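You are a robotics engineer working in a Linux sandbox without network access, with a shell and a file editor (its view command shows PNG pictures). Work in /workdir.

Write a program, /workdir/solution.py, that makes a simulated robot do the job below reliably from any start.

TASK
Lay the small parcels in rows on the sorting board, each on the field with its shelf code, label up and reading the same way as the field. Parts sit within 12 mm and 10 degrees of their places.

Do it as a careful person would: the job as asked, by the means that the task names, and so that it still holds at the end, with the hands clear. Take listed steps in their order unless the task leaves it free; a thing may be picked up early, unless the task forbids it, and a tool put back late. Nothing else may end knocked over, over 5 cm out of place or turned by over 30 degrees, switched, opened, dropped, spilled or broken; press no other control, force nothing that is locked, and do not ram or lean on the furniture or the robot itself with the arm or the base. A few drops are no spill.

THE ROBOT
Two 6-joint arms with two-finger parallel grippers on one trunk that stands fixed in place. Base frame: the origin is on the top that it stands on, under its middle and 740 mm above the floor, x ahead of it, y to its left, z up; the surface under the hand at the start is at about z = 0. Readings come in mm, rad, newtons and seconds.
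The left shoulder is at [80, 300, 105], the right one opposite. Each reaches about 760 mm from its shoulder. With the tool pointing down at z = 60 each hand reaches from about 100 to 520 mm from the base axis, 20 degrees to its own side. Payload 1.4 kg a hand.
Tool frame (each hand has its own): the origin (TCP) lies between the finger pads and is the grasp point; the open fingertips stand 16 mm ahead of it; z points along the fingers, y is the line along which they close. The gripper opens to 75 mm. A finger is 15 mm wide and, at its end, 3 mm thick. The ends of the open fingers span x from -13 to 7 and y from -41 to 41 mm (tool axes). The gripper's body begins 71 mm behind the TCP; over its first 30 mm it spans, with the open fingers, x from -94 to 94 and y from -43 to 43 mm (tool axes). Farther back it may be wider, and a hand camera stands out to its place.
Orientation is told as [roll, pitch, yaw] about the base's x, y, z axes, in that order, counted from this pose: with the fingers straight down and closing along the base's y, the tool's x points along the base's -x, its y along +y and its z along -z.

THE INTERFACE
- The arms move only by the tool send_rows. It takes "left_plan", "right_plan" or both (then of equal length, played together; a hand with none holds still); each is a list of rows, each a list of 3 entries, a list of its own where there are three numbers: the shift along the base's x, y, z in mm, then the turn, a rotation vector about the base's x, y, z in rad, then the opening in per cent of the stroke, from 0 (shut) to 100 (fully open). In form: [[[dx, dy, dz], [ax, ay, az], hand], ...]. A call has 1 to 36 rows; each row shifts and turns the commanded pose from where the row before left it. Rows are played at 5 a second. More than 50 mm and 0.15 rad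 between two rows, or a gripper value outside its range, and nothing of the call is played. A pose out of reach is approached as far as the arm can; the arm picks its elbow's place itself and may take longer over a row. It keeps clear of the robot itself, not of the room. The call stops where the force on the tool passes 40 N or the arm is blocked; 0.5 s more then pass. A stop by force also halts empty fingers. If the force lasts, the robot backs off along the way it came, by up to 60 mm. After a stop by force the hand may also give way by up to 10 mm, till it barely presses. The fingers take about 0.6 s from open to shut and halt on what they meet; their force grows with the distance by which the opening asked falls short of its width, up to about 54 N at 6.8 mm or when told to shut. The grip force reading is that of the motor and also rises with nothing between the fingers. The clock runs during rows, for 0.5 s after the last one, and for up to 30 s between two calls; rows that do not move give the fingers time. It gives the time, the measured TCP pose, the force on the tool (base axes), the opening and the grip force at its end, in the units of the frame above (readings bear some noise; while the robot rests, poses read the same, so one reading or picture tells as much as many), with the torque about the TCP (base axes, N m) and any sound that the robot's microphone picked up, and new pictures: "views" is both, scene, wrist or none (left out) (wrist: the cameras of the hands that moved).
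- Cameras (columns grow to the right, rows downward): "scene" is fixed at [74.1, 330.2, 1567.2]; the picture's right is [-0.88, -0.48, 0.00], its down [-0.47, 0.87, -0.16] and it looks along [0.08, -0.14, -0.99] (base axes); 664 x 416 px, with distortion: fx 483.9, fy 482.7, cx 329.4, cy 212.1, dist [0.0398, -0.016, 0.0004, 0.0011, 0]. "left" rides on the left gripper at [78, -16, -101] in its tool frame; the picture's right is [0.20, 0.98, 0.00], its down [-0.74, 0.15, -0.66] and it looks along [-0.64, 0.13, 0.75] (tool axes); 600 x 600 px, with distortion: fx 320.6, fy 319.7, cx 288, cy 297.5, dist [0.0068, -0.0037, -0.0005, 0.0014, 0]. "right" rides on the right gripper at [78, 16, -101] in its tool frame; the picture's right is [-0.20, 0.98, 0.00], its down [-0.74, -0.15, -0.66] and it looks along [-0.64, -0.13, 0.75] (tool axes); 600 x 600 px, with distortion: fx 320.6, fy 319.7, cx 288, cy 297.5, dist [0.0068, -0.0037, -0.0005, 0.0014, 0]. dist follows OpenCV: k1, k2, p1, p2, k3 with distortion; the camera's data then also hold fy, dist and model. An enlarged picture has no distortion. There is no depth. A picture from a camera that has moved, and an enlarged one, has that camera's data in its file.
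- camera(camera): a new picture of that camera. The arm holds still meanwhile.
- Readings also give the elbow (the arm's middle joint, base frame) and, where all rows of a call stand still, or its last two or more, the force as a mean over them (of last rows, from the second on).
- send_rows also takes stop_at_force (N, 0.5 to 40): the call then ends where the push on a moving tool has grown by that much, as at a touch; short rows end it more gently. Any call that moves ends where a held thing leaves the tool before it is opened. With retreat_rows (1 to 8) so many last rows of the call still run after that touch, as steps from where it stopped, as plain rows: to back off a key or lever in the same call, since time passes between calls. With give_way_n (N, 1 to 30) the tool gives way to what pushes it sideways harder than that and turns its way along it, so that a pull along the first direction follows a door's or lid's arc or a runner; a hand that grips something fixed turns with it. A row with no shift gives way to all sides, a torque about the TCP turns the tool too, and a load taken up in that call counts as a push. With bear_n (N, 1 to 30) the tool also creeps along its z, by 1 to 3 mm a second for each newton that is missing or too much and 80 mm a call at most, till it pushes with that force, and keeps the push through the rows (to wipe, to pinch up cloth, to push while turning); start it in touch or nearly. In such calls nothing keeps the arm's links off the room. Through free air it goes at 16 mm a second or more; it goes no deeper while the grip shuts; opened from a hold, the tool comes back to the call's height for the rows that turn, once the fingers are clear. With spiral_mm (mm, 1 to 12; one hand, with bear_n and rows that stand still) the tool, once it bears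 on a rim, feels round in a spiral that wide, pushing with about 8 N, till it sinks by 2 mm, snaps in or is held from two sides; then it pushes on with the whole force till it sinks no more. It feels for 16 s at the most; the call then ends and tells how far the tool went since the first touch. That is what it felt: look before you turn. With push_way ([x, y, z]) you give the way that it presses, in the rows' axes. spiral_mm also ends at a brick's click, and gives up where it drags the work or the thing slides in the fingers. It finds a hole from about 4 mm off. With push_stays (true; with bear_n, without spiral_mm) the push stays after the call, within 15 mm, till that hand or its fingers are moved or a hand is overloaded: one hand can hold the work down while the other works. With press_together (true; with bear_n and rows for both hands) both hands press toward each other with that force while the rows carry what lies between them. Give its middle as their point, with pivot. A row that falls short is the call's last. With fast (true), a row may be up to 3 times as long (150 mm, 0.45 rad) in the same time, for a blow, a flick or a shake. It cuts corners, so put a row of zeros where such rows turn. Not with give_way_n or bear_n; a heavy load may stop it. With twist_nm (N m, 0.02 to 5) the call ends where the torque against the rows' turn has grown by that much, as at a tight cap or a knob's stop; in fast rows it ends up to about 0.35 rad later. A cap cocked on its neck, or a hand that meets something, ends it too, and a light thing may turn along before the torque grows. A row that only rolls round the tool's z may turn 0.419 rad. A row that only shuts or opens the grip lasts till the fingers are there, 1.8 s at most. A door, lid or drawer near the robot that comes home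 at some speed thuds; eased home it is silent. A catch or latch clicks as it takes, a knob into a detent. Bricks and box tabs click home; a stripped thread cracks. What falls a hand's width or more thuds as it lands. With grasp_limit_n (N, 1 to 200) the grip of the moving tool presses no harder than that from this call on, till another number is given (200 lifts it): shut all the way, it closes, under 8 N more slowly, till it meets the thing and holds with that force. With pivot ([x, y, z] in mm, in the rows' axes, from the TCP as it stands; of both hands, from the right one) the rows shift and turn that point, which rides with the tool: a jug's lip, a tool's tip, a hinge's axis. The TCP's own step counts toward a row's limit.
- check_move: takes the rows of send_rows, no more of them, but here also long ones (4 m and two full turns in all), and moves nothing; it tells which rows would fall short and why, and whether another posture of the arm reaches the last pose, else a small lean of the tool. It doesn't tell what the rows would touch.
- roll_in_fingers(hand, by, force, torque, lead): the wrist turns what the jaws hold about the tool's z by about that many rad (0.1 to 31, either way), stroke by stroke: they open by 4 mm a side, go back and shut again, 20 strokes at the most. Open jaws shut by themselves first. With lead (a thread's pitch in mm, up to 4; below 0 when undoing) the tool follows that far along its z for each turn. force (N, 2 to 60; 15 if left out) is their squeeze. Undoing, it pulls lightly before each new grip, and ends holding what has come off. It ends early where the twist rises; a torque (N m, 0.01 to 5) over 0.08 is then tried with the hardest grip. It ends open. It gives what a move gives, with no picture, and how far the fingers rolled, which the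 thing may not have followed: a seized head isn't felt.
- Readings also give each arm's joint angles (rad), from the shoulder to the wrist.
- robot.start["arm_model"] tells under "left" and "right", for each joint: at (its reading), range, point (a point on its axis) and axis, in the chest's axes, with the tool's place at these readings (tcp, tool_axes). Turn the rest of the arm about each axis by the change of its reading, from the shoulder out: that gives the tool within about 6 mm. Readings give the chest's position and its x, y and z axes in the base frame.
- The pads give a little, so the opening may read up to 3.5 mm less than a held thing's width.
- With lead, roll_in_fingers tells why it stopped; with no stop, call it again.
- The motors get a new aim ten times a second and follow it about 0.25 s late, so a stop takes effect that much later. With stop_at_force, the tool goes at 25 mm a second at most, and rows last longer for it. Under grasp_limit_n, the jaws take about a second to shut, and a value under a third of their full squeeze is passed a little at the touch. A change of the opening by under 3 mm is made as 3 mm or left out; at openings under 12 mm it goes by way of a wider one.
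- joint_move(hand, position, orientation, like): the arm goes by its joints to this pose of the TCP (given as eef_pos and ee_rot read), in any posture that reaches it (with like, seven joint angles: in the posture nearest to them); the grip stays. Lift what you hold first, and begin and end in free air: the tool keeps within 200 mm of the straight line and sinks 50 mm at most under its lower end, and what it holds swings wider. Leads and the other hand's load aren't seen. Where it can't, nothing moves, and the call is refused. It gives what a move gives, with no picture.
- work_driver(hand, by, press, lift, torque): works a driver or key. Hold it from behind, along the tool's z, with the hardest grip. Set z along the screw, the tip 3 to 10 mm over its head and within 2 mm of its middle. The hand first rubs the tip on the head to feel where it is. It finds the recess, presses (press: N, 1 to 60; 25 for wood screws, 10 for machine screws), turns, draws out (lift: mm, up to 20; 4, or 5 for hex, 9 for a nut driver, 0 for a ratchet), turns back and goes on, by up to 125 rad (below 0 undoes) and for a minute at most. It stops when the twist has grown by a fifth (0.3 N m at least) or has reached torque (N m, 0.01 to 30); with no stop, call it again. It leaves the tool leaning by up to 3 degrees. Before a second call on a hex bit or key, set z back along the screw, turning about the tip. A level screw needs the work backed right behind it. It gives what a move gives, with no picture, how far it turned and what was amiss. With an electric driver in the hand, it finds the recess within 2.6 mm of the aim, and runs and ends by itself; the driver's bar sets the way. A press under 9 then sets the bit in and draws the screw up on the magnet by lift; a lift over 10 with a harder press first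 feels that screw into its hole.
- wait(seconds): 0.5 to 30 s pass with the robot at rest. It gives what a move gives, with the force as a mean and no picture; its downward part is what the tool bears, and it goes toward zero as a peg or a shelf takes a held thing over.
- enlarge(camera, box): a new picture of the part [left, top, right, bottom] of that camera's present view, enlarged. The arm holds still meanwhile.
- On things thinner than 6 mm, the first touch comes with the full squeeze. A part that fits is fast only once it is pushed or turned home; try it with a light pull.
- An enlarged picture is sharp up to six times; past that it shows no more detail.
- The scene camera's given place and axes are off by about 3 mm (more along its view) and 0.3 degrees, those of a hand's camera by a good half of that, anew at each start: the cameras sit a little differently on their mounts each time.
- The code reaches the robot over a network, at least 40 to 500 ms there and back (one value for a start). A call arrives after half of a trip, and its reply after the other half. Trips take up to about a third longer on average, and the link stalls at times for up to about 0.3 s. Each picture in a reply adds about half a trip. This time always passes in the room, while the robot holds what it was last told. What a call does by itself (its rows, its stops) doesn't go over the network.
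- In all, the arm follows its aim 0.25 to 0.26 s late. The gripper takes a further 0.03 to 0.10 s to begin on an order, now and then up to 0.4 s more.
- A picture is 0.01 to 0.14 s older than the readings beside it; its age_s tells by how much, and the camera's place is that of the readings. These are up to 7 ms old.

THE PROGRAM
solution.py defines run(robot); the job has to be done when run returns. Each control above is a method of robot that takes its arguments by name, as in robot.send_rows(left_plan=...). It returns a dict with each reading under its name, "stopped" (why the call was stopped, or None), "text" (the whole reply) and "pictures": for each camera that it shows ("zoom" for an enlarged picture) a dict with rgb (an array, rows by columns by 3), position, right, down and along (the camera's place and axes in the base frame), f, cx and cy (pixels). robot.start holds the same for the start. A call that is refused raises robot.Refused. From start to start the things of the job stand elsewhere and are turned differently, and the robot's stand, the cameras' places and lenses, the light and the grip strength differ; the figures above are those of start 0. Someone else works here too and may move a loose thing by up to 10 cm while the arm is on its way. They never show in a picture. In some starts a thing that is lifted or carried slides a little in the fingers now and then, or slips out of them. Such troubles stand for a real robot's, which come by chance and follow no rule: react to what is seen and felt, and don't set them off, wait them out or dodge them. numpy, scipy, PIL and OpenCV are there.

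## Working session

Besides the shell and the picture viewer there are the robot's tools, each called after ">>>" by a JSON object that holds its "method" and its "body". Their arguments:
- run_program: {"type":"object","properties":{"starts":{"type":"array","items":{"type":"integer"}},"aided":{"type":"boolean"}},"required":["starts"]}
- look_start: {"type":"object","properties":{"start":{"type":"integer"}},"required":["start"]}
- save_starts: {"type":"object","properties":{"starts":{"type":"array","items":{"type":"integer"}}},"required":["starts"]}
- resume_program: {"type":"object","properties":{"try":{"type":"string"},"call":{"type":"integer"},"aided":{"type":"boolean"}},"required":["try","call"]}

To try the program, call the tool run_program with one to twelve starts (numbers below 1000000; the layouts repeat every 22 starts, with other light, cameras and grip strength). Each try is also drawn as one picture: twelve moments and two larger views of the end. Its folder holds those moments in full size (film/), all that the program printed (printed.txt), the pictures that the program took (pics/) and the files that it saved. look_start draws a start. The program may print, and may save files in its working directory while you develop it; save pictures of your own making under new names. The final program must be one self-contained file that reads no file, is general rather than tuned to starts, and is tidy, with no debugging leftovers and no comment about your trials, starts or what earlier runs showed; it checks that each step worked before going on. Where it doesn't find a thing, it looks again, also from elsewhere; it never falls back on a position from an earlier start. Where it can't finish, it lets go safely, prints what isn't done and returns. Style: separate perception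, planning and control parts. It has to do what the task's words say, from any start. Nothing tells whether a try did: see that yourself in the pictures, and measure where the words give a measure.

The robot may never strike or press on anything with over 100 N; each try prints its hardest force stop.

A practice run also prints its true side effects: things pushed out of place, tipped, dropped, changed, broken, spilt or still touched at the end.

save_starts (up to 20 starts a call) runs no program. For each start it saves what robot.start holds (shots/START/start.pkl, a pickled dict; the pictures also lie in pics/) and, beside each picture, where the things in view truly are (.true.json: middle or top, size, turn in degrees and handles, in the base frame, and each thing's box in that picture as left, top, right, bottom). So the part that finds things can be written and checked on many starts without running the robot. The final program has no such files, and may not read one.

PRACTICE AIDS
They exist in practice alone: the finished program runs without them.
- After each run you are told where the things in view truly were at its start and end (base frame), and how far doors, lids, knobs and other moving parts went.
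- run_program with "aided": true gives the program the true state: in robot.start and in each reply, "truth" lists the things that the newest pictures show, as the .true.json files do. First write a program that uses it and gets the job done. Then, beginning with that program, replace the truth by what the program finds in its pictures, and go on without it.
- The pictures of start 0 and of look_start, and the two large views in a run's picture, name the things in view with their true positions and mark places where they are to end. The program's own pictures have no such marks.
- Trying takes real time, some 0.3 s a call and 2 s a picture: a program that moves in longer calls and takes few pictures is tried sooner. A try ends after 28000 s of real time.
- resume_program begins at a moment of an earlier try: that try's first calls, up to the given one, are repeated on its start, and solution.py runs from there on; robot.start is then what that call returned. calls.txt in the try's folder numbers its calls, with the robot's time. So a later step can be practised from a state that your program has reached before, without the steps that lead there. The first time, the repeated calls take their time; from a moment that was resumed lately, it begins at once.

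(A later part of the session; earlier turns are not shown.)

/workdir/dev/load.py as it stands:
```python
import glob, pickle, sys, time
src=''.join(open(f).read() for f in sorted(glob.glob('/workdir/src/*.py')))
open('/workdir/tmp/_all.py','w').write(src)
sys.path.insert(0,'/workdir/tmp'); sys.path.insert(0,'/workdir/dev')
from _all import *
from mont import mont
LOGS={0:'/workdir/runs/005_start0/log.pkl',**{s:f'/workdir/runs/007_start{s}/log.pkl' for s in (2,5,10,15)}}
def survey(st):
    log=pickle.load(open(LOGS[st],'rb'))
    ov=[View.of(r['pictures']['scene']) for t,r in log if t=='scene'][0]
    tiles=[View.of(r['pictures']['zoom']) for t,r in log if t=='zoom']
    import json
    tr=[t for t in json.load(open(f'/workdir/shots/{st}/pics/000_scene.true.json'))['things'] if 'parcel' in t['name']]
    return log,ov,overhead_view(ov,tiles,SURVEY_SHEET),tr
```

```bash
cd /workdir && cat dev/t_plan2.py && (time timeout 500 python3 dev/t_plan2.py 1 2 3 4 5 6 7 8) 2>&1 | tail -30
```

```text
import sys; sys.path.insert(0,'/workdir/dev')
from load import *
import json,types
CODES=[f'{a}-{b}' for a in (8,11) for b in range(1,7)]
def things(st):
    import glob
    out=[t for t in json.load(open(f'/workdir/shots/{st}/pics/000_scene.true.json'))['things'] if 'parcel' in t['name']]
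    return out
SIZES=[(52,108,50),(50,104,42),(46,88,54),(54,100,36),(48,110,46),(52,92,40),(48,98,33),(54,106,45),(46,102,38),(50,86,48),(52,96,31),(47,94,43)]
LEFT={0,2,4,6,7,10}
def make(st,flip=0):
    tr=things(st); ps=[]
    for t in tr:
        k=int(np.argmin([np.abs(np.array(s)-t['size']).sum() for s in SIZES])); t['k']=k
    yl=min(t['centre'][1] for t in tr if t['k'] in LEFT); yr=max(t['centre'][1] for t in tr if t['k'] not in LEFT)
    yc=(yl+yr)/2
    fields={c:level(240+140*(k//6),yc-177.5+71*(k%6),5,np.pi/2) for k,c in enumerate(CODES)}
    mid=level(319,yc,5,np.pi/2)
    b=Board(Box(mid,np.array([440,290,5.])),Box(mid@shift(y=150,z=17),np.array([440,14,22.])),fields)
    sc=Scene(b); sc.ground=types.SimpleNamespace(table=Box(level(200,yc,0,0),np.array([600,1200,40.])))
    for t in tr:
        w,l,h=SIZES[t['k']]
        if t['tilt']: p=Parcel(Box(level(*t['centre'][:2],w,np.radians(np.random.RandomState(st+t['k']).uniform(-25,25)+90+180*flip)),np.array([h,l,w],float)),faced=True)
        else: p=Parcel(Box(level(*t['centre'][:2],h,np.radians(t['yaw'])),np.array([w,l,h],float)),label=1,code=CODES[t['k']])
        p.k=t['k']; sc.parcels.append(p)
    return sc,yc
if __name__=='__main__':
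  for st in map(int,sys.argv[1:]):
    sc,yc=make(st,st%2); pl=Planner(sc,{s:Calibration(s) for s in SIDES}); arm=None; cur=None; out=[]; t0=time.time()
    for n in range(40):
        pend=[p for p in sc.parcels if not sc.is_placed(p)]
        c=pl.next_move([p for p in pend if p is cur and (p.label is None or all(q.label is not None for q in pend))],arm) or pl.next_move(pend,arm) or pl.clearing_move(pend,arm)
        if c is None: break
        p,aim,m=c
        cur,arm=p,m.side
        if aim=='clear': p.failures+=1; cur=None
        out.append(f"{CODES[p.k]}{m.side[0].upper()}{m.purpose[0]}{np.degrees(tilt_of(m.grasp@DOWN)):.0f}/{m.cost:.0f}")
        if m.purpose=='tip':
            p.box=landed(Box(m.goal,p.box.size),sc.board); p.label=1; p.code=CODES[p.k]
        else: p.box.pose=m.goal
    print(st,'yc',yc,len(sc.parcels),'moves',len(out),'left',[(CODES[p.k],p.box.pose[:2,3].round(),round(np.degrees(yaw_of(p.box.pose)))) for p in sc.parcels if not sc.is_placed(p)],'t %.0f'%(time.time()-t0),' '.join(out),flush=True)
1 yc -61.0 12 moves 21 left [] t 16 8-4Rt0/5 11-2Lt10/7 11-2Lr0/9 11-2Rp0/5 11-1Lr0/10 11-1Rp0/5 8-1Lr0/10 8-1Rp0/5 11-3Rr0/10 11-3Rp0/4 8-2Rr10/11 8-2Rp10/5 11-6Rp30/7 8-6Rp10/4 8-3Lp0/5 8-4Lp0/5 11-5Lr0/10 11-5Lp0/5 11-4Rr0/12 11-4Rp0/4 8-5Lp10/6
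2 yc -184.0 12 moves 18 left [] t 19 8-4Rt0/5 11-2Rt0/5 11-2Rp0/4 11-1Rp12/10 8-1Lr0/10 8-1Rp0/5 11-3Rr30/12 11-3Rp0/5 8-2Rr0/11 8-2Rp0/5 8-3Lr10/11 8-3Rp0/5 11-4Rp10/6 11-6Rp10/4 8-4Rp0/5 8-6Rp10/5 11-5Lp20/7 8-5Lp0/5
3 yc 155.5 12 moves 22 left [] t 26 8-4Rt0/5 11-2Lt0/6 11-6Rr0/9 11-6Lp0/5 11-5Lr10/10 11-5Lp0/5 8-6Rr0/10 8-6Lp10/5 8-5Lr10/11 8-5Lp0/5 8-2Lp42/24 8-1Lp0/6 8-4Lc10/6 11-2Lr0/9 11-2Lp0/4 11-4Lr0/10 11-4Lp0/4 11-3Rr10/11 11-3Lp0/5 11-1Lp10/5 8-3Lp0/4 8-4Lp10/6
4 yc -160.0 12 moves 18 left [] t 17 8-4Rt0/5 11-2Rt0/5 11-2Rp0/4 11-1Rp0/7 8-2Rp0/4 8-1Lr10/11 8-1Rp0/5 11-3Rr20/11 11-3Rp0/4 8-3Lr10/10 8-3Rp0/5 11-4Rp0/5 8-4Rp0/5 11-5Lr0/10 11-5Rp0/5 11-6Rp10/5 8-6Rp0/4 8-5Lp0/5
5 yc 220.5 12 moves 21 left [] t 19 8-4Rt10/6 11-2Lt0/5 11-4Lp0/4 8-4Lp0/4 8-5Lp10/7 11-6Rr0/9 11-6Lp0/4 11-5Lr21/17 11-5Lp0/5 8-6Rr0/11 8-6Lp0/5 11-3Rr0/10 11-3Lp0/5 11-2Lr10/9 11-2Lp0/4 8-3Lr30/12 8-3Lp0/4 11-1Lr0/10 11-1Lp0/5 8-1Lp10/4 8-2Rp0/5
6 yc -174.5 12 moves 19 left [] t 19 8-4Rt0/5 11-2Rt0/6 11-2Rp0/4 8-2Rp0/5 11-1Rr10/20 11-1Rp0/5 8-1Lr0/11 8-1Rp0/5 11-3Rr20/11 11-3Rp0/5 8-3Lr20/12 8-3Rp10/5 11-5Lr0/10 11-5Rp0/5 11-4Rp10/7 11-6Rp10/4 8-4Rp0/5 8-6Rp0/4 8-5Lp0/5
7 yc -158.5 12 moves 20 left [] t 17 8-4Rt0/5 11-2Rt0/6 11-2Rp0/4 8-2Rp0/4 11-1Lr0/10 11-1Rp0/5 8-1Lr0/11 8-1Rp10/6 11-3Rr30/12 11-3Rp0/4 8-3Lr0/10 8-3Rp0/5 11-4Rp10/7 8-6Rp0/4 8-4Lp10/6 11-5Lr0/10 11-5Rp0/5 11-6Rr0/10 11-6Rp10/5 8-5Lp0/5
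8 yc 147.5 12 moves 19 left [] t 17 8-4Rt0/5 11-2Lt10/7 8-4Lp0/4 8-5Lp20/8 11-6Rr10/13 11-6Lp0/8 11-5Lr10/9 11-5Lp0/4 8-6Rr0/10 8-6Lp0/6 11-1Lr10/9 11-1Rp0/5 8-2Rp0/4 11-2Lp0/5 11-4Lp0/5 11-3Rr0/11 11-3Lp0/5 8-1Lp0/7 8-3Lp20/7

real	2m29.942s
user	2m37.211s
sys	0m6.665s
```

>>> {"method": "run_program", "body": {"starts": [39,61,25,30,35,26,83,41], "aided": true}}

```text
start 39: the program ran to its end; ended at 761 s after 392 calls; force stops 0; side effects: none; picture: runs/012_start39/film.png
truly, at the start (base frame, mm): small parcel middle [373.0, 88.0, 25.0], turned 102.0 degrees; small parcel middle [183.0, -631.0, 21.0], turned -47.0 degrees; small parcel middle [152.0, 321.0, 27.0], turned -172.0 degrees; small parcel middle [407.0, -424.0, 27.0], turned -88.0 degrees; small parcel middle [397.0, 222.0, 23.0], turned 9.0 degrees; small parcel middle [402.0, -536.0, 20.0], turned 101.0 degrees; small parcel middle [205.0, 183.0, 17.0], turned -78.0 degrees; small parcel middle [144.0, 89.0, 27.0], turned 76.0 degrees; small parcel middle [419.0, -665.0, 19.0], turned 41.0 degrees; small parcel middle [149.0, -429.0, 24.0], turned -153.0 degrees; small parcel middle [370.0, 361.0, 16.0], turned -110.0 degrees; small parcel middle [261.0, -471.0, 22.0], turned 77.0 degrees; star plate middle [275.0, 695.0, 11.0], turned 90.0 degrees
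truly, at the end (base frame, mm): small parcel middle [234.0, -349.0, 30.0], turned 90.0 degrees; small parcel middle [236.0, -274.0, 26.0], turned 90.0 degrees; small parcel middle [152.0, 321.0, 27.0], turned -172.0 degrees; small parcel middle [232.0, -136.0, 23.0], turned 90.0 degrees; small parcel middle [235.0, -64.0, 28.0], turned 90.0 degrees; small parcel middle [236.0, 7.0, 25.0], turned 90.0 degrees; small parcel middle [375.0, -347.0, 22.0], turned 90.0 degrees; small parcel middle [376.0, -275.0, 28.0], turned 90.0 degrees; small parcel middle [375.0, -204.0, 24.0], turned 90.0 degrees; small parcel middle [375.0, -133.0, 29.0], turned 90.0 degrees; small parcel middle [376.0, -62.0, 21.0], turned 89.0 degrees; small parcel middle [372.0, 9.0, 27.0], turned 90.0 degrees; star plate middle [275.0, 695.0, 11.0], turned 90.0 degrees; trolley wheel middle [215.0, 835.0, 14.0], turned 90.0 degrees
Looking again: a parcel can't be set down.
Looking again: the right arm didn't get through (stopped in row 4 (right hand): the held thing left the tool; the commanded pose is now the measured one).
Looking again: the right arm didn't get through (right hand out of reach, approached as far as the arm can).
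Looking again: the right arm didn't get through (stopped in row 25 (left hand): the arm was blocked (arm near the other arm); the commanded pose is now the measured one).
Looking again: the right arm didn't get through (right hand out of reach, approached as far as the arm can).
Looking again: the right arm didn't get through (right hand out of reach, approached as far as the arm can).
Looking again: the right arm didn't get through (right hand out of reach, approached as far as the arm can).
Not done: 8-3.

start 61: the program ran to its end; ended at 995 s after 448 calls; force stops 0; side effects: none; picture: runs/012_start61/film.png
truly, at the start (base frame, mm): small parcel middle [373.0, 88.0, 25.0], turned 102.0 degrees; small parcel middle [183.0, -631.0, 21.0], turned -47.0 degrees; small parcel middle [152.0, 321.0, 27.0], turned -172.0 degrees; small parcel middle [407.0, -424.0, 27.0], turned -88.0 degrees; small parcel middle [397.0, 222.0, 23.0], turned 9.0 degrees; small parcel middle [402.0, -536.0, 20.0], turned 101.0 degrees; small parcel middle [205.0, 183.0, 17.0], turned -78.0 degrees; small parcel middle [144.0, 89.0, 27.0], turned 76.0 degrees; small parcel middle [419.0, -665.0, 19.0], turned 41.0 degrees; small parcel middle [149.0, -429.0, 24.0], turned -153.0 degrees; small parcel middle [370.0, 361.0, 16.0], turned -110.0 degrees; small parcel middle [261.0, -471.0, 22.0], turned 77.0 degrees; star plate middle [275.0, 695.0, 11.0], turned 90.0 degrees
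truly, at the end (base frame, mm): small parcel middle [234.0, -348.0, 30.0], turned 90.0 degrees; small parcel middle [234.0, -276.0, 26.0], turned 91.0 degrees; small parcel middle [235.0, -209.0, 32.0], turned 90.0 degrees; small parcel middle [233.0, -135.0, 23.0], turned 91.0 degrees; small parcel middle [236.0, -62.0, 28.0], turned 90.0 degrees; small parcel middle [233.0, 7.0, 25.0], turned 90.0 degrees; small parcel middle [379.0, -348.0, 22.0], turned 90.0 degrees; small parcel middle [376.0, -278.0, 28.0], turned 91.0 degrees; small parcel middle [375.0, -206.0, 24.0], turned 90.0 degrees; small parcel middle [376.0, -136.0, 29.0], turned 90.0 degrees; small parcel middle [378.0, -64.0, 21.0], turned 90.0 degrees; small parcel middle [375.0, 7.0, 27.0], turned 90.0 degrees; star plate middle [275.0, 695.0, 11.0], turned 90.0 degrees; trolley wheel middle [215.0, 835.0, 14.0], turned 90.0 degrees
Looking again: the right arm didn't get through (right hand out of reach, approached as far as the arm can).
Looking again: the right arm didn't get through (right hand out of reach, approached as far as the arm can).
Looking again: the right arm didn't get through (right hand out of reach, approached as far as the arm can).
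Looking again: the fingers can't get down beside a parcel.
Every parcel lies on its field.

start 25: the program ran to its end; ended at 735 s after 350 calls; force stops 0; side effects: none; picture: runs/012_start25/film.png
truly, at the start (base frame, mm): small parcel middle [374.0, 405.0, 25.0], turned -88.0 degrees; small parcel middle [152.0, -291.0, 21.0], turned -9.0 degrees; small parcel middle [193.0, 592.0, 27.0], turned 147.0 degrees; small parcel middle [273.0, -161.0, 27.0], turned -180.0 degrees; small parcel middle [428.0, 480.0, 23.0], turned -82.0 degrees; small parcel middle [388.0, -404.0, 20.0], turned 104.0 degrees; small parcel middle [288.0, 484.0, 17.0], turned 90.0 degrees; small parcel middle [238.0, 398.0, 27.0], turned 0.0 degrees; small parcel middle [405.0, -283.0, 19.0], turned -65.0 degrees; small parcel middle [114.0, -87.0, 24.0], turned 176.0 degrees; small parcel middle [370.0, 607.0, 16.0], turned -48.0 degrees; small parcel middle [270.0, -317.0, 22.0], turned 7.0 degrees; star plate middle [275.0, 995.0, 11.0], turned 90.0 degrees
truly, at the end (base frame, mm): small parcel middle [236.0, -51.0, 30.0], turned 90.0 degrees; small parcel middle [239.0, 22.0, 26.0], turned 90.0 degrees; small parcel middle [235.0, 94.0, 32.0], turned 90.0 degrees; small parcel middle [234.0, 164.0, 23.0], turned 90.0 degrees; small parcel middle [236.0, 236.0, 28.0], turned 90.0 degrees; small parcel middle [237.0, 307.0, 25.0], turned 90.0 degrees; small parcel middle [378.0, -48.0, 22.0], turned 90.0 degrees; small parcel middle [377.0, 22.0, 28.0], turned 90.0 degrees; small parcel middle [377.0, 95.0, 24.0], turned 90.0 degrees; small parcel middle [376.0, 166.0, 29.0], turned 90.0 degrees; small parcel middle [377.0, 237.0, 21.0],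 turned 90.0 degrees; small parcel middle [377.0, 309.0, 27.0], turned 89.0 degrees
Every parcel lies on its field.

start 30: the program ran to its end; ended at 738 s after 375 calls; force stops 0; side effects: none; picture: runs/012_start30/film.png
truly, at the start (base frame, mm): small parcel middle [404.0, 385.0, 25.0], turned 89.0 degrees; small parcel middle [251.0, -371.0, 21.0], turned -42.0 degrees; small parcel middle [208.0, 533.0, 27.0], turned -64.0 degrees; small parcel middle [410.0, -121.0, 27.0], turned -123.0 degrees; small parcel middle [358.0, 479.0, 23.0], turned -110.0 degrees; small parcel middle [278.0, -238.0, 20.0], turned 87.0 degrees; small parcel middle [316.0, 680.0, 17.0], turned -84.0 degrees; small parcel middle [188.0, 396.0, 27.0], turned 0.0 degrees; small parcel middle [413.0, -315.0, 19.0], turned -133.0 degrees; small parcel middle [271.0, -143.0, 24.0], turned -91.0 degrees; small parcel middle [420.0, 568.0, 16.0], turned -88.0 degrees; small parcel middle [102.0, -90.0, 22.0], turned -148.0 degrees
truly, at the end (base frame, mm): small parcel middle [234.0, -47.0, 30.0], turned 90.0 degrees; small parcel middle [237.0, 21.0, 26.0], turned 90.0 degrees; small parcel middle [235.0, 95.0, 32.0], turned 90.0 degrees; small parcel middle [234.0, 163.0, 23.0], turned 90.0 degrees; small parcel middle [236.0, 237.0, 28.0], turned 89.0 degrees; small parcel middle [236.0, 306.0, 25.0], turned 90.0 degrees; small parcel middle [376.0, -47.0, 22.0], turned 90.0 degrees; small parcel middle [375.0, 24.0, 28.0], turned 90.0 degrees; small parcel middle [376.0, 96.0, 24.0], turned 90.0 degrees; small parcel middle [377.0, 167.0, 29.0], turned 91.0 degrees; small parcel middle [377.0, 237.0, 21.0], turned 90.0 degrees; small parcel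 middle [375.0, 311.0, 27.0], turned 90.0 degrees
Looking again: the left arm didn't get through (stopped in row 4 (left hand): the held thing left the tool; the commanded pose is now the measured one).
Looking again: the right arm didn't get through (stopped in row 6 (right hand): the held thing left the tool; the commanded pose is now the measured one).
Every parcel lies on its field.

start 35: the program ran to its end; ended at 613 s after 311 calls; force stops 0; side effects: none; picture: runs/012_start35/film.png
truly, at the start (base frame, mm): small parcel middle [422.0, 106.0, 25.0], turned 84.0 degrees; small parcel middle [265.0, -630.0, 21.0], turned 100.0 degrees; small parcel middle [211.0, 311.0, 27.0], turned 170.0 degrees; small parcel middle [275.0, -440.0, 27.0], turned -135.0 degrees; small parcel middle [330.0, 358.0, 23.0], turned -69.0 degrees; small parcel middle [428.0, -519.0, 20.0], turned 100.0 degrees; small parcel middle [141.0, 133.0, 17.0], turned 140.0 degrees; small parcel middle [265.0, 100.0, 27.0], turned 66.0 degrees; small parcel middle [396.0, -599.0, 19.0], turned 93.0 degrees; small parcel middle [94.0, -471.0, 24.0], turned 115.0 degrees; small parcel middle [393.0, 229.0, 16.0], turned -53.0 degrees; small parcel middle [386.0, -707.0, 22.0], turned 137.0 degrees; star plate middle [275.0, 695.0, 11.0], turned 90.0 degrees
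truly, at the end (base frame, mm): small parcel middle [235.0, -349.0, 30.0], turned 90.0 degrees; small parcel middle [237.0, -275.0, 26.0], turned 90.0 degrees; small parcel middle [237.0, -206.0, 32.0], turned 90.0 degrees; small parcel middle [236.0, -134.0, 23.0], turned 90.0 degrees; small parcel middle [235.0, -64.0, 28.0], turned 90.0 degrees; small parcel middle [234.0, 8.0, 25.0], turned 90.0 degrees; small parcel middle [377.0, -348.0, 22.0], turned 91.0 degrees; small parcel middle [379.0, -276.0, 28.0], turned 90.0 degrees; small parcel middle [377.0, -205.0, 24.0], turned 90.0 degrees; small parcel middle [378.0, -133.0, 29.0], turned 91.0 degrees; small parcel middle [377.0, -63.0, 21.0], turned 90.0 degrees; small parcel middle [377.0, 8.0, 27.0], turned 90.0 degrees; star plate middle [275.0, 695.0, 11.0], turned 90.0 degrees; trolley wheel middle [215.0, 835.0, 14.0], turned 90.0 degrees
Every parcel lies on its field.

start 26: the program ran to its end; ended at 734 s after 355 calls; force stops 0; side effects: none; picture: runs/012_start26/film.png
truly, at the start (base frame, mm): small parcel middle [365.0, 106.0, 25.0], turned -88.0 degrees; small parcel middle [285.0, -643.0, 21.0], turned 118.0 degrees; small parcel middle [234.0, 312.0, 27.0], turned -18.0 degrees; small parcel middle [366.0, -416.0, 27.0], turned -63.0 degrees; small parcel middle [368.0, 215.0, 23.0], turned -88.0 degrees; small parcel middle [359.0, -515.0, 20.0], turned 78.0 degrees; small parcel middle [68.0, 128.0, 17.0], turned 76.0 degrees; small parcel middle [192.0, 96.0, 27.0], turned 85.0 degrees; small parcel middle [412.0, -682.0, 19.0], turned -147.0 degrees; small parcel middle [238.0, -515.0, 24.0], turned 156.0 degrees; small parcel middle [380.0, 345.0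, 16.0], turned -133.0 degrees; small parcel middle [127.0, -532.0, 22.0], turned 50.0 degrees; star plate middle [275.0, 695.0, 11.0], turned 90.0 degrees
truly, at the end (base frame, mm): small parcel middle [237.0, -349.0, 30.0], turned 90.0 degrees; small parcel middle [236.0, -278.0, 26.0], turned 88.0 degrees; small parcel middle [235.0, -206.0, 32.0], turned 90.0 degrees; small parcel middle [235.0, -132.0, 23.0], turned 91.0 degrees; small parcel middle [235.0, -63.0, 28.0], turned 90.0 degrees; small parcel middle [235.0, 8.0, 25.0], turned 90.0 degrees; small parcel middle [375.0, -349.0, 22.0], turned 90.0 degrees; small parcel middle [374.0, -278.0, 28.0], turned 90.0 degrees; small parcel middle [378.0, -205.0, 24.0], turned 90.0 degrees; small parcel middle [373.0, -134.0, 29.0], turned 90.0 degrees; small parcel middle [375.0, -64.0, 21.0], turned 90.0 degrees; small parcel middle [373.0, 8.0, 27.0], turned 91.0 degrees; star plate middle [275.0, 695.0, 11.0], turned 90.0 degrees; trolley wheel middle [215.0, 835.0, 14.0], turned 90.0 degrees
Looking again: a parcel isn't where it was expected.
Every parcel lies on its field.

start 83: the program ran to its end; ended at 693 s after 351 calls; force stops 0; side effects: none; picture: runs/012_start83/film.png
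truly, at the start (base frame, mm): small parcel middle [373.0, 88.0, 25.0], turned 102.0 degrees; small parcel middle [183.0, -631.0, 21.0], turned -47.0 degrees; small parcel middle [152.0, 321.0, 27.0], turned -172.0 degrees; small parcel middle [407.0, -424.0, 27.0], turned -88.0 degrees; small parcel middle [397.0, 222.0, 23.0], turned 9.0 degrees; small parcel middle [402.0, -536.0, 20.0], turned 101.0 degrees; small parcel middle [205.0, 183.0, 17.0], turned -78.0 degrees; small parcel middle [144.0, 89.0, 27.0], turned 76.0 degrees; small parcel middle [419.0, -665.0, 19.0], turned 41.0 degrees; small parcel middle [149.0, -429.0, 24.0], turned -153.0 degrees; small parcel middle [370.0, 361.0, 16.0], turned -110.0 degrees; small parcel middle [261.0, -471.0, 22.0], turned 77.0 degrees; star plate middle [275.0, 695.0, 11.0], turned 90.0 degrees
truly, at the end (base frame, mm): small parcel middle [234.0, -349.0, 30.0], turned 90.0 degrees; small parcel middle [235.0, -277.0, 26.0], turned 90.0 degrees; small parcel middle [235.0, -206.0, 32.0], turned 90.0 degrees; small parcel middle [233.0, -135.0, 23.0], turned 90.0 degrees; small parcel middle [237.0, -64.0, 28.0], turned 90.0 degrees; small parcel middle [234.0, 8.0, 25.0], turned 89.0 degrees; small parcel middle [374.0, -348.0, 22.0], turned 90.0 degrees; small parcel middle [375.0, -278.0, 28.0], turned 90.0 degrees; small parcel middle [378.0, -206.0, 24.0], turned 90.0 degrees; small parcel middle [373.0, -136.0, 29.0], turned 90.0 degrees; small parcel middle [375.0, -64.0, 21.0], turned 89.0 degrees; small parcel middle [376.0, 9.0, 27.0], turned 91.0 degrees; star plate middle [275.0, 695.0, 11.0], turned 90.0 degrees; trolley wheel middle [215.0, 835.0, 14.0], turned 90.0 degrees
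Looking again: a parcel has moved from under the hand.
Every parcel lies on its field.

start 41: the program ran to its end; ended at 786 s after 325 calls; force stops 0; side effects: none; picture: runs/012_start41/film.png
truly, at the start (base frame, mm): small parcel middle [372.0, 455.0, 25.0], turned 98.0 degrees; small parcel middle [262.0, -369.0, 21.0], turned 151.0 degrees; small parcel middle [430.0, 620.0, 27.0], turned -100.0 degrees; small parcel middle [315.0, -138.0, 27.0], turned -86.0 degrees; small parcel middle [305.0, 562.0, 23.0], turned 94.0 degrees; small parcel middle [402.0, -268.0, 20.0], turned 94.0 degrees; small parcel middle [118.0, 668.0, 17.0], turned 94.0 degrees; small parcel middle [199.0, 396.0, 27.0], turned 90.0 degrees; small parcel middle [401.0, -358.0, 19.0], turned -100.0 degrees; small parcel middle [142.0, -146.0, 24.0], turned -110.0 degrees; small parcel middle [170.0, 512.0, 16.0], turned -107.0 degrees; small parcel middle [266.0, -259.0, 22.0], turned -95.0 degrees; star plate middle [275.0, 995.0, 11.0], turned 90.0 degrees
truly, at the end (base frame, mm): small parcel middle [234.0, -45.0, 30.0], turned 90.0 degrees; small parcel middle [236.0, 23.0, 26.0], turned 90.0 degrees; small parcel middle [234.0, 95.0, 32.0], turned 90.0 degrees; small parcel middle [234.0, 165.0, 23.0], turned 90.0 degrees; small parcel middle [237.0, 237.0, 28.0], turned 90.0 degrees; small parcel middle [235.0, 309.0, 25.0], turned 90.0 degrees; small parcel middle [375.0, -46.0, 22.0], turned 90.0 degrees; small parcel middle [378.0, 23.0, 28.0], turned 89.0 degrees; small parcel middle [376.0, 95.0, 24.0], turned 90.0 degrees; small parcel middle [376.0, 166.0, 29.0], turned 90.0 degrees; small parcel middle [377.0, 236.0, 21.0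], turned 90.0 degrees; small parcel middle [375.0, 311.0, 27.0], turned 90.0 degrees
Every parcel lies on its field.
```

```bash
cd /workdir && for s in 39 61 83; do echo == $s; grep -E "MOVE|SETBACK|INSPECT|SWEEP|END" runs/012_start$s/trace.txt | cut -c1-220; done
```

```text
== 39
[12] INSPECT None (153.7,91.5,49.8 y72.8 t0.0) sideways 
[16] MOVE None tip left tip from (155.7,89.3,50.8 y-105.7 t0.0) to (305.3,-65.3,51.8 y-45.0 t60.6) grasp (0.0,0.0,-13.0 y0.0 t0.0) cost 5.3 real 67
[28] INSPECT None (311.7,-69.7,50.2 y-44.5 t0.0) top 
[30] INSPECT None (414.9,-420.2,51.0 y82.7 t0.0) sideways 
[35] MOVE None tip right tip from (413.6,-420.7,51.6 y82.4 t0.0) to (380.0,-184.6,47.1 y90.0 t60.2) grasp (0.0,0.0,-13.0 y0.0 t0.0) cost 5.8 real 153
[45] SETBACK a parcel can't be set down
[59] MOVE 11-3 place right place from (424.3,-658.3,42.0 y41.0 t0.0) to (383.8,-202.7,47.0 y89.9 t0.0) grasp (0.0,0.0,-13.0 y-90.0 t20.0) cost 5.9 real 231
[73] MOVE 11-2 place right place from (304.9,-64.1,50.2 y132.3 t0.0) to (383.8,-273.3,50.2 y89.9 t0.0) grasp (0.0,0.0,-13.0 y0.0 t0.0) cost 5.0 real 286
[88] MOVE 11-1 place right place from (212.4,180.6,42.0 y-77.7 t0.0) to (383.7,-344.0,47.0 y89.9 t0.0) grasp (0.0,-15.0,-13.0 y0.0 t0.0) cost 7.1 real 327
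[109] MOVE 11-1 place right place from (273.9,-37.7,36.7 y135.0 t0.0) to (383.7,-344.0,36.7 y89.9 t0.0) grasp (0.0,0.0,-6.7 y0.0 t0.0) cost 4.9 real 391
[125] MOVE 8-2 place right place from (190.8,-625.4,42.0 y-47.2 t0.0) to (244.5,-273.3,47.0 y89.9 t0.0) grasp (0.0,0.0,-13.0 y-90.0 t10.0) cost 4.6 real 433
[136] SETBACK the right arm didn't get through (stopped in row 4 (right hand): the held thing left the tool; the commanded pose is now the measured one)
[150] MOVE 8-1 place left rest from (382.7,91.9,42.0 y101.8 t0.0) to (275.0,0.0,47.0 y90.0 t0.0) grasp (0.0,0.0,-13.0 y0.0 t0.0) cost 11.5 real 512
[165] MOVE 8-1 place right place from (276.0,-1.3,53.7 y90.2 t0.0) to (244.4,-343.9,53.7 y89.9 t0.0) grasp (0.0,0.0,-13.0 y0.0 t0.0) cost 7.0 real 562
[181] MOVE 8-3 place right rest from (162.5,327.2,42.0 y-172.3 t0.0) to (275.0,0.0,47.0 y90.0 t0.0) grasp (-10.0,32.0,-13.0 y-90.0 t40.0) cost 27.8 real 621
[184] SETBACK the right arm didn't get through (right hand out of reach, approached as far as the arm can)
[198] MOVE 11-5 place left rest from (375.8,355.5,42.0 y-110.2 t0.0) to (275.0,-35.0,47.0 y135.0 t0.0) grasp (0.0,0.0,-13.0 y0.0 t0.0) cost 11.0 real 679
[212] MOVE 11-5 place right place from (275.2,-35.0,34.0 y134.7 t0.0) to (384.0,-58.8,34.0 y89.9 t0.0) grasp (0.0,0.0,-4.0 y0.0 t0.0) cost 7.6 real 735
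[228] MOVE 11-6 place right place from (268.6,-468.0,42.0 y77.4 t0.0) to (384.0,9.4,47.0 y89.9 t0.0) grasp (0.0,0.0,-13.0 y-90.0 t10.0) cost 4.6 real 787
[243] MOVE 8-6 place right place from (405.6,-532.0,42.0 y100.6 t0.0) to (244.7,9.4,47.0 y89.9 t0.0) grasp (0.0,0.0,-13.0 y0.0 t0.0) cost 4.2 real 824
[258] MOVE 8-4 place right place from (381.6,-131.0,42.0 y88.5 t0.0) to (244.6,-131.9,42.0 y89.9 t0.0) grasp (0.0,0.0,-12.0 y0.0 t0.0) cost 4.7 real 854
[272] MOVE 11-4 place right rest from (157.9,-426.1,42.0 y-152.5 t0.0) to (240.0,105.0,42.0 y90.0 t0.0) grasp (0.0,0.0,-13.0 y90.0 t10.0) cost 11.1 real 879
[287] MOVE 11-4 place right place from (238.4,105.0,49.2 y91.1 t0.0) to (383.9,-132.0,54.2 y89.9 t0.0) grasp (0.0,0.0,-13.0 y0.0 t0.0) cost 4.5 real 934
[301] MOVE 8-5 place left place from (406.2,224.1,42.0 y8.6 t0.0) to (244.7,-61.2,47.0 y89.9 t0.0) grasp (0.0,0.0,-13.0 y0.0 t0.0) cost 5.0 real 978
[318] MOVE 8-2 place right place from (238.9,-277.7,46.7 y91.4 t0.0) to (244.5,-273.3,46.7 y89.9 t0.0) grasp (0.0,-15.0,-13.0 y-90.0 t10.0) cost 10.1 real 1036
[333] MOVE 8-3 place right rest from (161.7,322.4,52.3 y-172.3 t0.0) to (240.0,105.0,52.3 y90.0 t0.0) grasp (-0.0,32.0,-13.0 y-90.0 t40.0) cost 30.0 real 1086
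[334] SETBACK the right arm didn't get through (stopped in row 25 (left hand): the arm was blocked (arm near the other arm); the commanded pose is now the measured one)
[347] MOVE 8-3 place right rest from (161.7,322.4,52.3 y-172.3 t0.0) to (240.0,105.0,52.3 y90.0 t0.0) grasp (-0.0,32.0,-13.0 y-90.0 t40.0) cost 36.0 real 1123
[349] SETBACK the right arm didn't get through (right hand out of reach, approached as far as the arm can)
[362] MOVE 8-3 place right rest from (161.7,322.4,52.3 y-172.3 t0.0) to (240.0,105.0,52.3 y90.0 t0.0) grasp (-0.0,32.0,-13.0 y-90.0 t40.0) cost 42.0 real 1160
[364] SETBACK the right arm didn't get through (right hand out of reach, approached as far as the arm can)
[377] MOVE 8-3 place right rest from (161.7,322.4,52.3 y-172.3 t0.0) to (240.0,105.0,52.3 y90.0 t0.0) grasp (-0.0,32.0,-13.0 y-90.0 t40.0) cost 48.0 real 1193
[379] SETBACK the right arm didn't get through (right hand out of reach, approached as far as the arm can)
[392] END real 1226 cpu 98
== 61
[17] INSPECT None (140.0,96.1,45.7 y71.8 t0.0) sideways 
[21] MOVE None tip left tip from (142.7,91.0,46.8 y-105.1 t0.0) to (304.6,-99.6,51.7 y-45.0 t64.9) grasp (0.0,0.0,-13.0 y0.0 t0.0) cost 5.4 real 78
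[33] INSPECT None (311.8,-105.2,50.3 y-44.6 t0.0) top 
[35] INSPECT None (404.8,-420.4,50.5 y83.3 t0.0) sideways 
[40] MOVE None tip right tip from (402.1,-422.1,51.1 y82.2 t0.0) to (380.0,-218.9,47.6 y90.0 t60.2) grasp (0.0,0.0,-13.0 y-90.0 t10.0) cost 6.2 real 171
[52] INSPECT None (380.4,-208.3,41.0 y89.9 t0.0) top 
[54] MOVE 8-2 place right place from (177.5,-626.8,42.0 y-47.6 t0.0) to (231.7,-272.5,47.0 y89.8 t0.0) grasp (0.0,0.0,-13.0 y-90.0 t10.0) cost 4.6 real 230
[68] MOVE 11-1 place right place from (203.6,183.5,42.0 y-78.1 t0.0) to (371.5,-344.1,47.0 y89.8 t0.0) grasp (0.0,-15.0,-13.0 y0.0 t0.0) cost 6.8 real 285
[89] MOVE 11-1 place right place from (238.6,-34.7,39.1 y134.7 t0.0) to (371.5,-344.1,39.1 y89.8 t0.0) grasp (0.0,0.0,-9.1 y0.0 t0.0) cost 4.5 real 344
[106] MOVE 8-1 place left rest from (368.6,95.4,42.0 y101.6 t0.0) to (275.0,140.0,42.0 y45.0 t0.0) grasp (0.0,0.0,-13.0 y0.0 t0.0) cost 11.0 real 388
[122] MOVE 8-1 place right place from (240.4,0.2,55.5 y90.3 t0.0) to (231.5,-343.6,55.5 y89.8 t0.0) grasp (0.0,0.0,-13.0 y0.0 t0.0) cost 5.4 real 446
[138] MOVE 8-3 place left rest from (145.9,333.9,42.0 y-172.5 t0.0) to (240.0,0.0,47.0 y90.0 t0.0) grasp (-13.9,-15.0,3.8 y142.7 t22.3) cost 34.3 real 508
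[145] SETBACK the right arm didn't get through (right hand out of reach, approached as far as the arm can)
[160] MOVE 11-6 place right place from (255.8,-467.4,42.0 y77.1 t0.0) to (372.5,11.3,47.0 y89.8 t0.0) grasp (0.0,0.0,-13.0 y-90.0 t10.0) cost 4.3 real 583
[174] MOVE 8-6 place right place from (397.2,-533.0,42.0 y101.1 t0.0) to (232.5,11.8,47.0 y89.8 t0.0) grasp (0.0,0.0,-13.0 y0.0 t0.0) cost 4.2 real 634
[188] MOVE 8-3 place left rest from (149.4,326.9,53.7 y-172.5 t0.0) to (205.0,105.0,53.7 y90.0 t0.0) grasp (-13.9,-15.0,3.8 y142.7 t22.3) cost 34.6 real 689
[195] SETBACK the right arm didn't get through (right hand out of reach, approached as far as the arm can)
[210] MOVE 8-3 place right rest from (149.8,326.0,55.1 y-172.5 t0.0) to (240.0,105.0,55.1 y180.0 t0.0) grasp (-0.0,32.0,1.0 y-90.0 t40.0) cost 44.9 real 756
[214] SETBACK the right arm didn't get through (right hand out of reach, approached as far as the arm can)
[229] MOVE 8-3 place left rest from (149.3,326.9,53.6 y-172.5 t0.0) to (205.0,105.0,53.6 y90.0 t0.0) grasp (-13.9,-15.0,3.8 y179.8 t28.0) cost 35.2 real 805
[234] SETBACK the fingers can't get down beside a parcel
[249] MOVE 8-3 place right rest from (149.3,326.9,53.7 y-172.5 t0.0) to (240.0,105.0,53.7 y90.0 t0.0) grasp (-4.6,33.5,-14.3 y-67.1 t40.0) cost 37.4 real 837
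[265] MOVE 8-3 place right place from (242.6,100.0,54.8 y92.1 t0.0) to (231.9,-201.4,59.8 y89.8 t0.0) grasp (0.0,0.0,-13.0 y0.0 t0.0) cost 4.6 real 904
[279] INSPECT 8-5 (393.7,227.9,42.0 y8.6 t0.0) top 
[284] INSPECT 11-3 (413.4,-660.5,42.0 y40.9 t0.0) top 
[287] INSPECT 11-5 (368.7,358.3,42.0 y-110.5 t0.0) top 
[290] INSPECT 11-4 (142.3,-425.3,42.0 y-152.7 t0.0) top 
[293] MOVE 11-2 clear right clear from (305.4,-97.1,50.3 y144.2 t0.0) to (240.0,105.0,45.3 y90.0 t0.0) grasp (0.0,0.0,-13.0 y0.0 t0.0) cost 5.3 real 1020
[307] MOVE 8-4 place right place from (377.0,-213.8,41.0 y84.0 t0.0) to (232.1,-130.3,41.0 y89.8 t0.0) grasp (0.0,0.0,-11.0 y0.0 t0.0) cost 5.1 real 1079
[321] MOVE 11-3 place right place from (412.3,-660.1,38.4 y40.8 t0.0) to (371.9,-201.9,43.4 y89.8 t0.0) grasp (0.0,0.0,-13.0 y-90.0 t20.0) cost 5.2 real 1119
[335] MOVE 11-2 place right place from (240.2,105.2,45.1 y89.8 t0.0) to (371.7,-273.0,50.1 y89.8 t0.0) grasp (0.0,0.0,-13.0 y0.0 t0.0) cost 4.5 real 1153
[350] MOVE 11-4 place right rest from (144.0,-425.8,47.0 y-153.0 t0.0) to (380.0,-105.0,52.0 y45.0 t0.0) grasp (0.0,0.0,-13.0 y90.0 t10.0) cost 10.6 real 1189
[365] MOVE 11-4 place right place from (380.6,-106.5,53.9 y45.3 t0.0) to (372.1,-130.8,53.9 y89.8 t0.0) grasp (0.0,0.0,-13.0 y0.0 t0.0) cost 4.2 real 1243
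[380] MOVE 11-5 place left rest from (367.1,365.1,32.0 y-110.5 t0.0) to (205.0,105.0,32.0 y-90.0 t0.0) grasp (0.0,0.0,-7.0 y0.0 t0.0) cost 10.7 real 1290
[397] MOVE 11-5 place right place from (205.4,105.4,31.5 y-90.1 t0.0) to (372.3,-59.8,36.5 y89.8 t0.0) grasp (0.0,0.0,-6.5 y0.0 t0.0) cost 5.4 real 1349
[417] MOVE 8-5 place left place from (393.3,225.5,47.2 y8.7 t0.0) to (232.3,-59.3,52.2 y89.8 t0.0) grasp (0.0,0.0,-13.0 y0.0 t0.0) cost 4.7 real 1412
[448] END real 1469 cpu 119
== 83
[14] INSPECT None (136.3,95.6,49.8 y71.8 t0.0) sideways 
[18] MOVE None tip left tip from (135.8,92.2,50.5 y-106.2 t0.0) to (270.2,-65.2,51.6 y-45.0 t61.4) grasp (0.0,0.0,-13.0 y0.0 t0.0) cost 5.2 real 70
[30] INSPECT None (276.3,-35.0,50.1 y-44.5 t0.0) top 
[32] INSPECT None (401.7,-421.5,49.4 y83.0 t0.0) sideways 
[37] MOVE None tip right tip from (399.0,-422.9,49.9 y83.3 t0.0) to (380.0,-113.5,47.0 y90.0 t60.2) grasp (0.0,0.0,-13.0 y0.0 t0.0) cost 5.4 real 156
[49] INSPECT None (379.2,-104.1,41.1 y90.0 t0.0) top 
[51] MOVE 8-4 place right place from (377.4,-117.6,41.1 y84.2 t0.0) to (227.7,-130.7,41.1 y90.1 t0.0) grasp (0.0,0.0,-11.1 y0.0 t0.0) cost 4.7 real 209
[66] MOVE 11-1 place right place from (195.5,185.7,42.0 y-77.8 t0.0) to (369.2,-345.2,47.0 y90.1 t0.0) grasp (0.0,-15.0,-13.0 y0.0 t0.0) cost 6.8 real 255
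[85] MOVE 11-1 place right place from (381.2,-36.4,36.7 y134.7 t0.0) to (369.2,-345.2,36.7 y90.1 t0.0) grasp (0.0,0.0,-6.7 y-90.0 t10.0) cost 4.7 real 334
[91] SETBACK a parcel has moved from under the hand
[104] MOVE 11-2 place right place from (269.7,-24.9,50.1 y141.7 t0.0) to (369.0,-273.6,50.1 y90.1 t0.0) grasp (0.0,0.0,-13.0 y0.0 t0.0) cost 4.1 real 374
[118] MOVE 8-2 place right place from (175.5,-630.7,42.0 y-47.0 t0.0) to (228.0,-273.8,47.0 y90.1 t0.0) grasp (0.0,0.0,-13.0 y-90.0 t10.0) cost 4.6 real 400
[132] MOVE 8-1 place left rest from (365.6,96.7,42.0 y101.8 t0.0) to (275.0,0.0,47.0 y90.0 t0.0) grasp (0.0,0.0,-13.0 y0.0 t0.0) cost 10.3 real 448
[149] MOVE 8-1 place right place from (275.3,-1.4,55.0 y90.0 t0.0) to (228.2,-345.4,55.0 y90.1 t0.0) grasp (0.0,0.0,-13.0 y0.0 t0.0) cost 5.4 real 505
[165] MOVE 11-3 place right rest from (412.2,-662.6,42.0 y41.2 t0.0) to (275.0,0.0,47.0 y90.0 t0.0) grasp (0.0,0.0,-13.0 y-90.0 t20.0) cost 11.3 real 560
[179] MOVE 8-3 place left rest from (141.2,336.0,42.0 y-172.2 t0.0) to (275.0,0.0,47.0 y90.0 t0.0) grasp (-13.7,-13.0,3.9 y101.5 t20.1) cost 38.0 real 615
[195] MOVE 8-3 place right place from (317.4,-39.3,57.1 y135.9 t0.0) to (227.8,-202.3,57.1 y90.1 t0.0) grasp (0.0,0.0,-13.0 y0.0 t0.0) cost 4.9 real 674
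[212] MOVE 11-6 place right place from (253.5,-470.3,42.0 y76.0 t0.0) to (368.3,12.7,47.0 y90.1 t0.0) grasp (0.0,0.0,-13.0 y-90.0 t10.0) cost 4.4 real 731
[227] MOVE 8-6 place right place from (395.5,-534.3,42.0 y100.9 t0.0) to (227.3,12.4,47.0 y90.1 t0.0) grasp (0.0,0.0,-13.0 y0.0 t0.0) cost 4.2 real 774
[242] MOVE 8-5 place left place from (389.5,230.5,42.0 y8.9 t0.0) to (227.5,-59.2,47.0 y90.1 t0.0) grasp (0.0,0.0,-13.0 y0.0 t0.0) cost 4.8 real 812
[259] MOVE 11-1 place right place from (367.2,-124.3,36.6 y134.7 t0.0) to (369.2,-345.2,36.6 y90.1 t0.0) grasp (0.0,0.0,-6.6 y0.0 t0.0) cost 5.2 real 853
[275] MOVE 11-4 place right rest from (140.6,-428.5,42.0 y-152.7 t0.0) to (380.0,-105.0,47.0 y45.0 t0.0) grasp (0.0,0.0,-13.0 y90.0 t10.0) cost 10.7 real 882
[290] MOVE 11-4 place right place from (379.4,-105.4,52.2 y45.1 t0.0) to (368.7,-130.5,52.2 y90.1 t0.0) grasp (0.0,0.0,-13.0 y0.0 t0.0) cost 4.2 real 931
[304] MOVE 11-5 place left rest from (360.5,362.8,42.0 y-110.4 t0.0) to (205.0,105.0,42.0 y-90.0 t0.0) grasp (0.0,0.0,-13.0 y0.0 t0.0) cost 10.5 real 975
[320] MOVE 11-5 place right place from (203.3,104.5,30.8 y-90.2 t0.0) to (368.5,-58.9,35.8 y90.1 t0.0) grasp (0.0,0.0,-5.8 y0.0 t0.0) cost 5.3 real 1028
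[351] END real 1124 cpu 81
```

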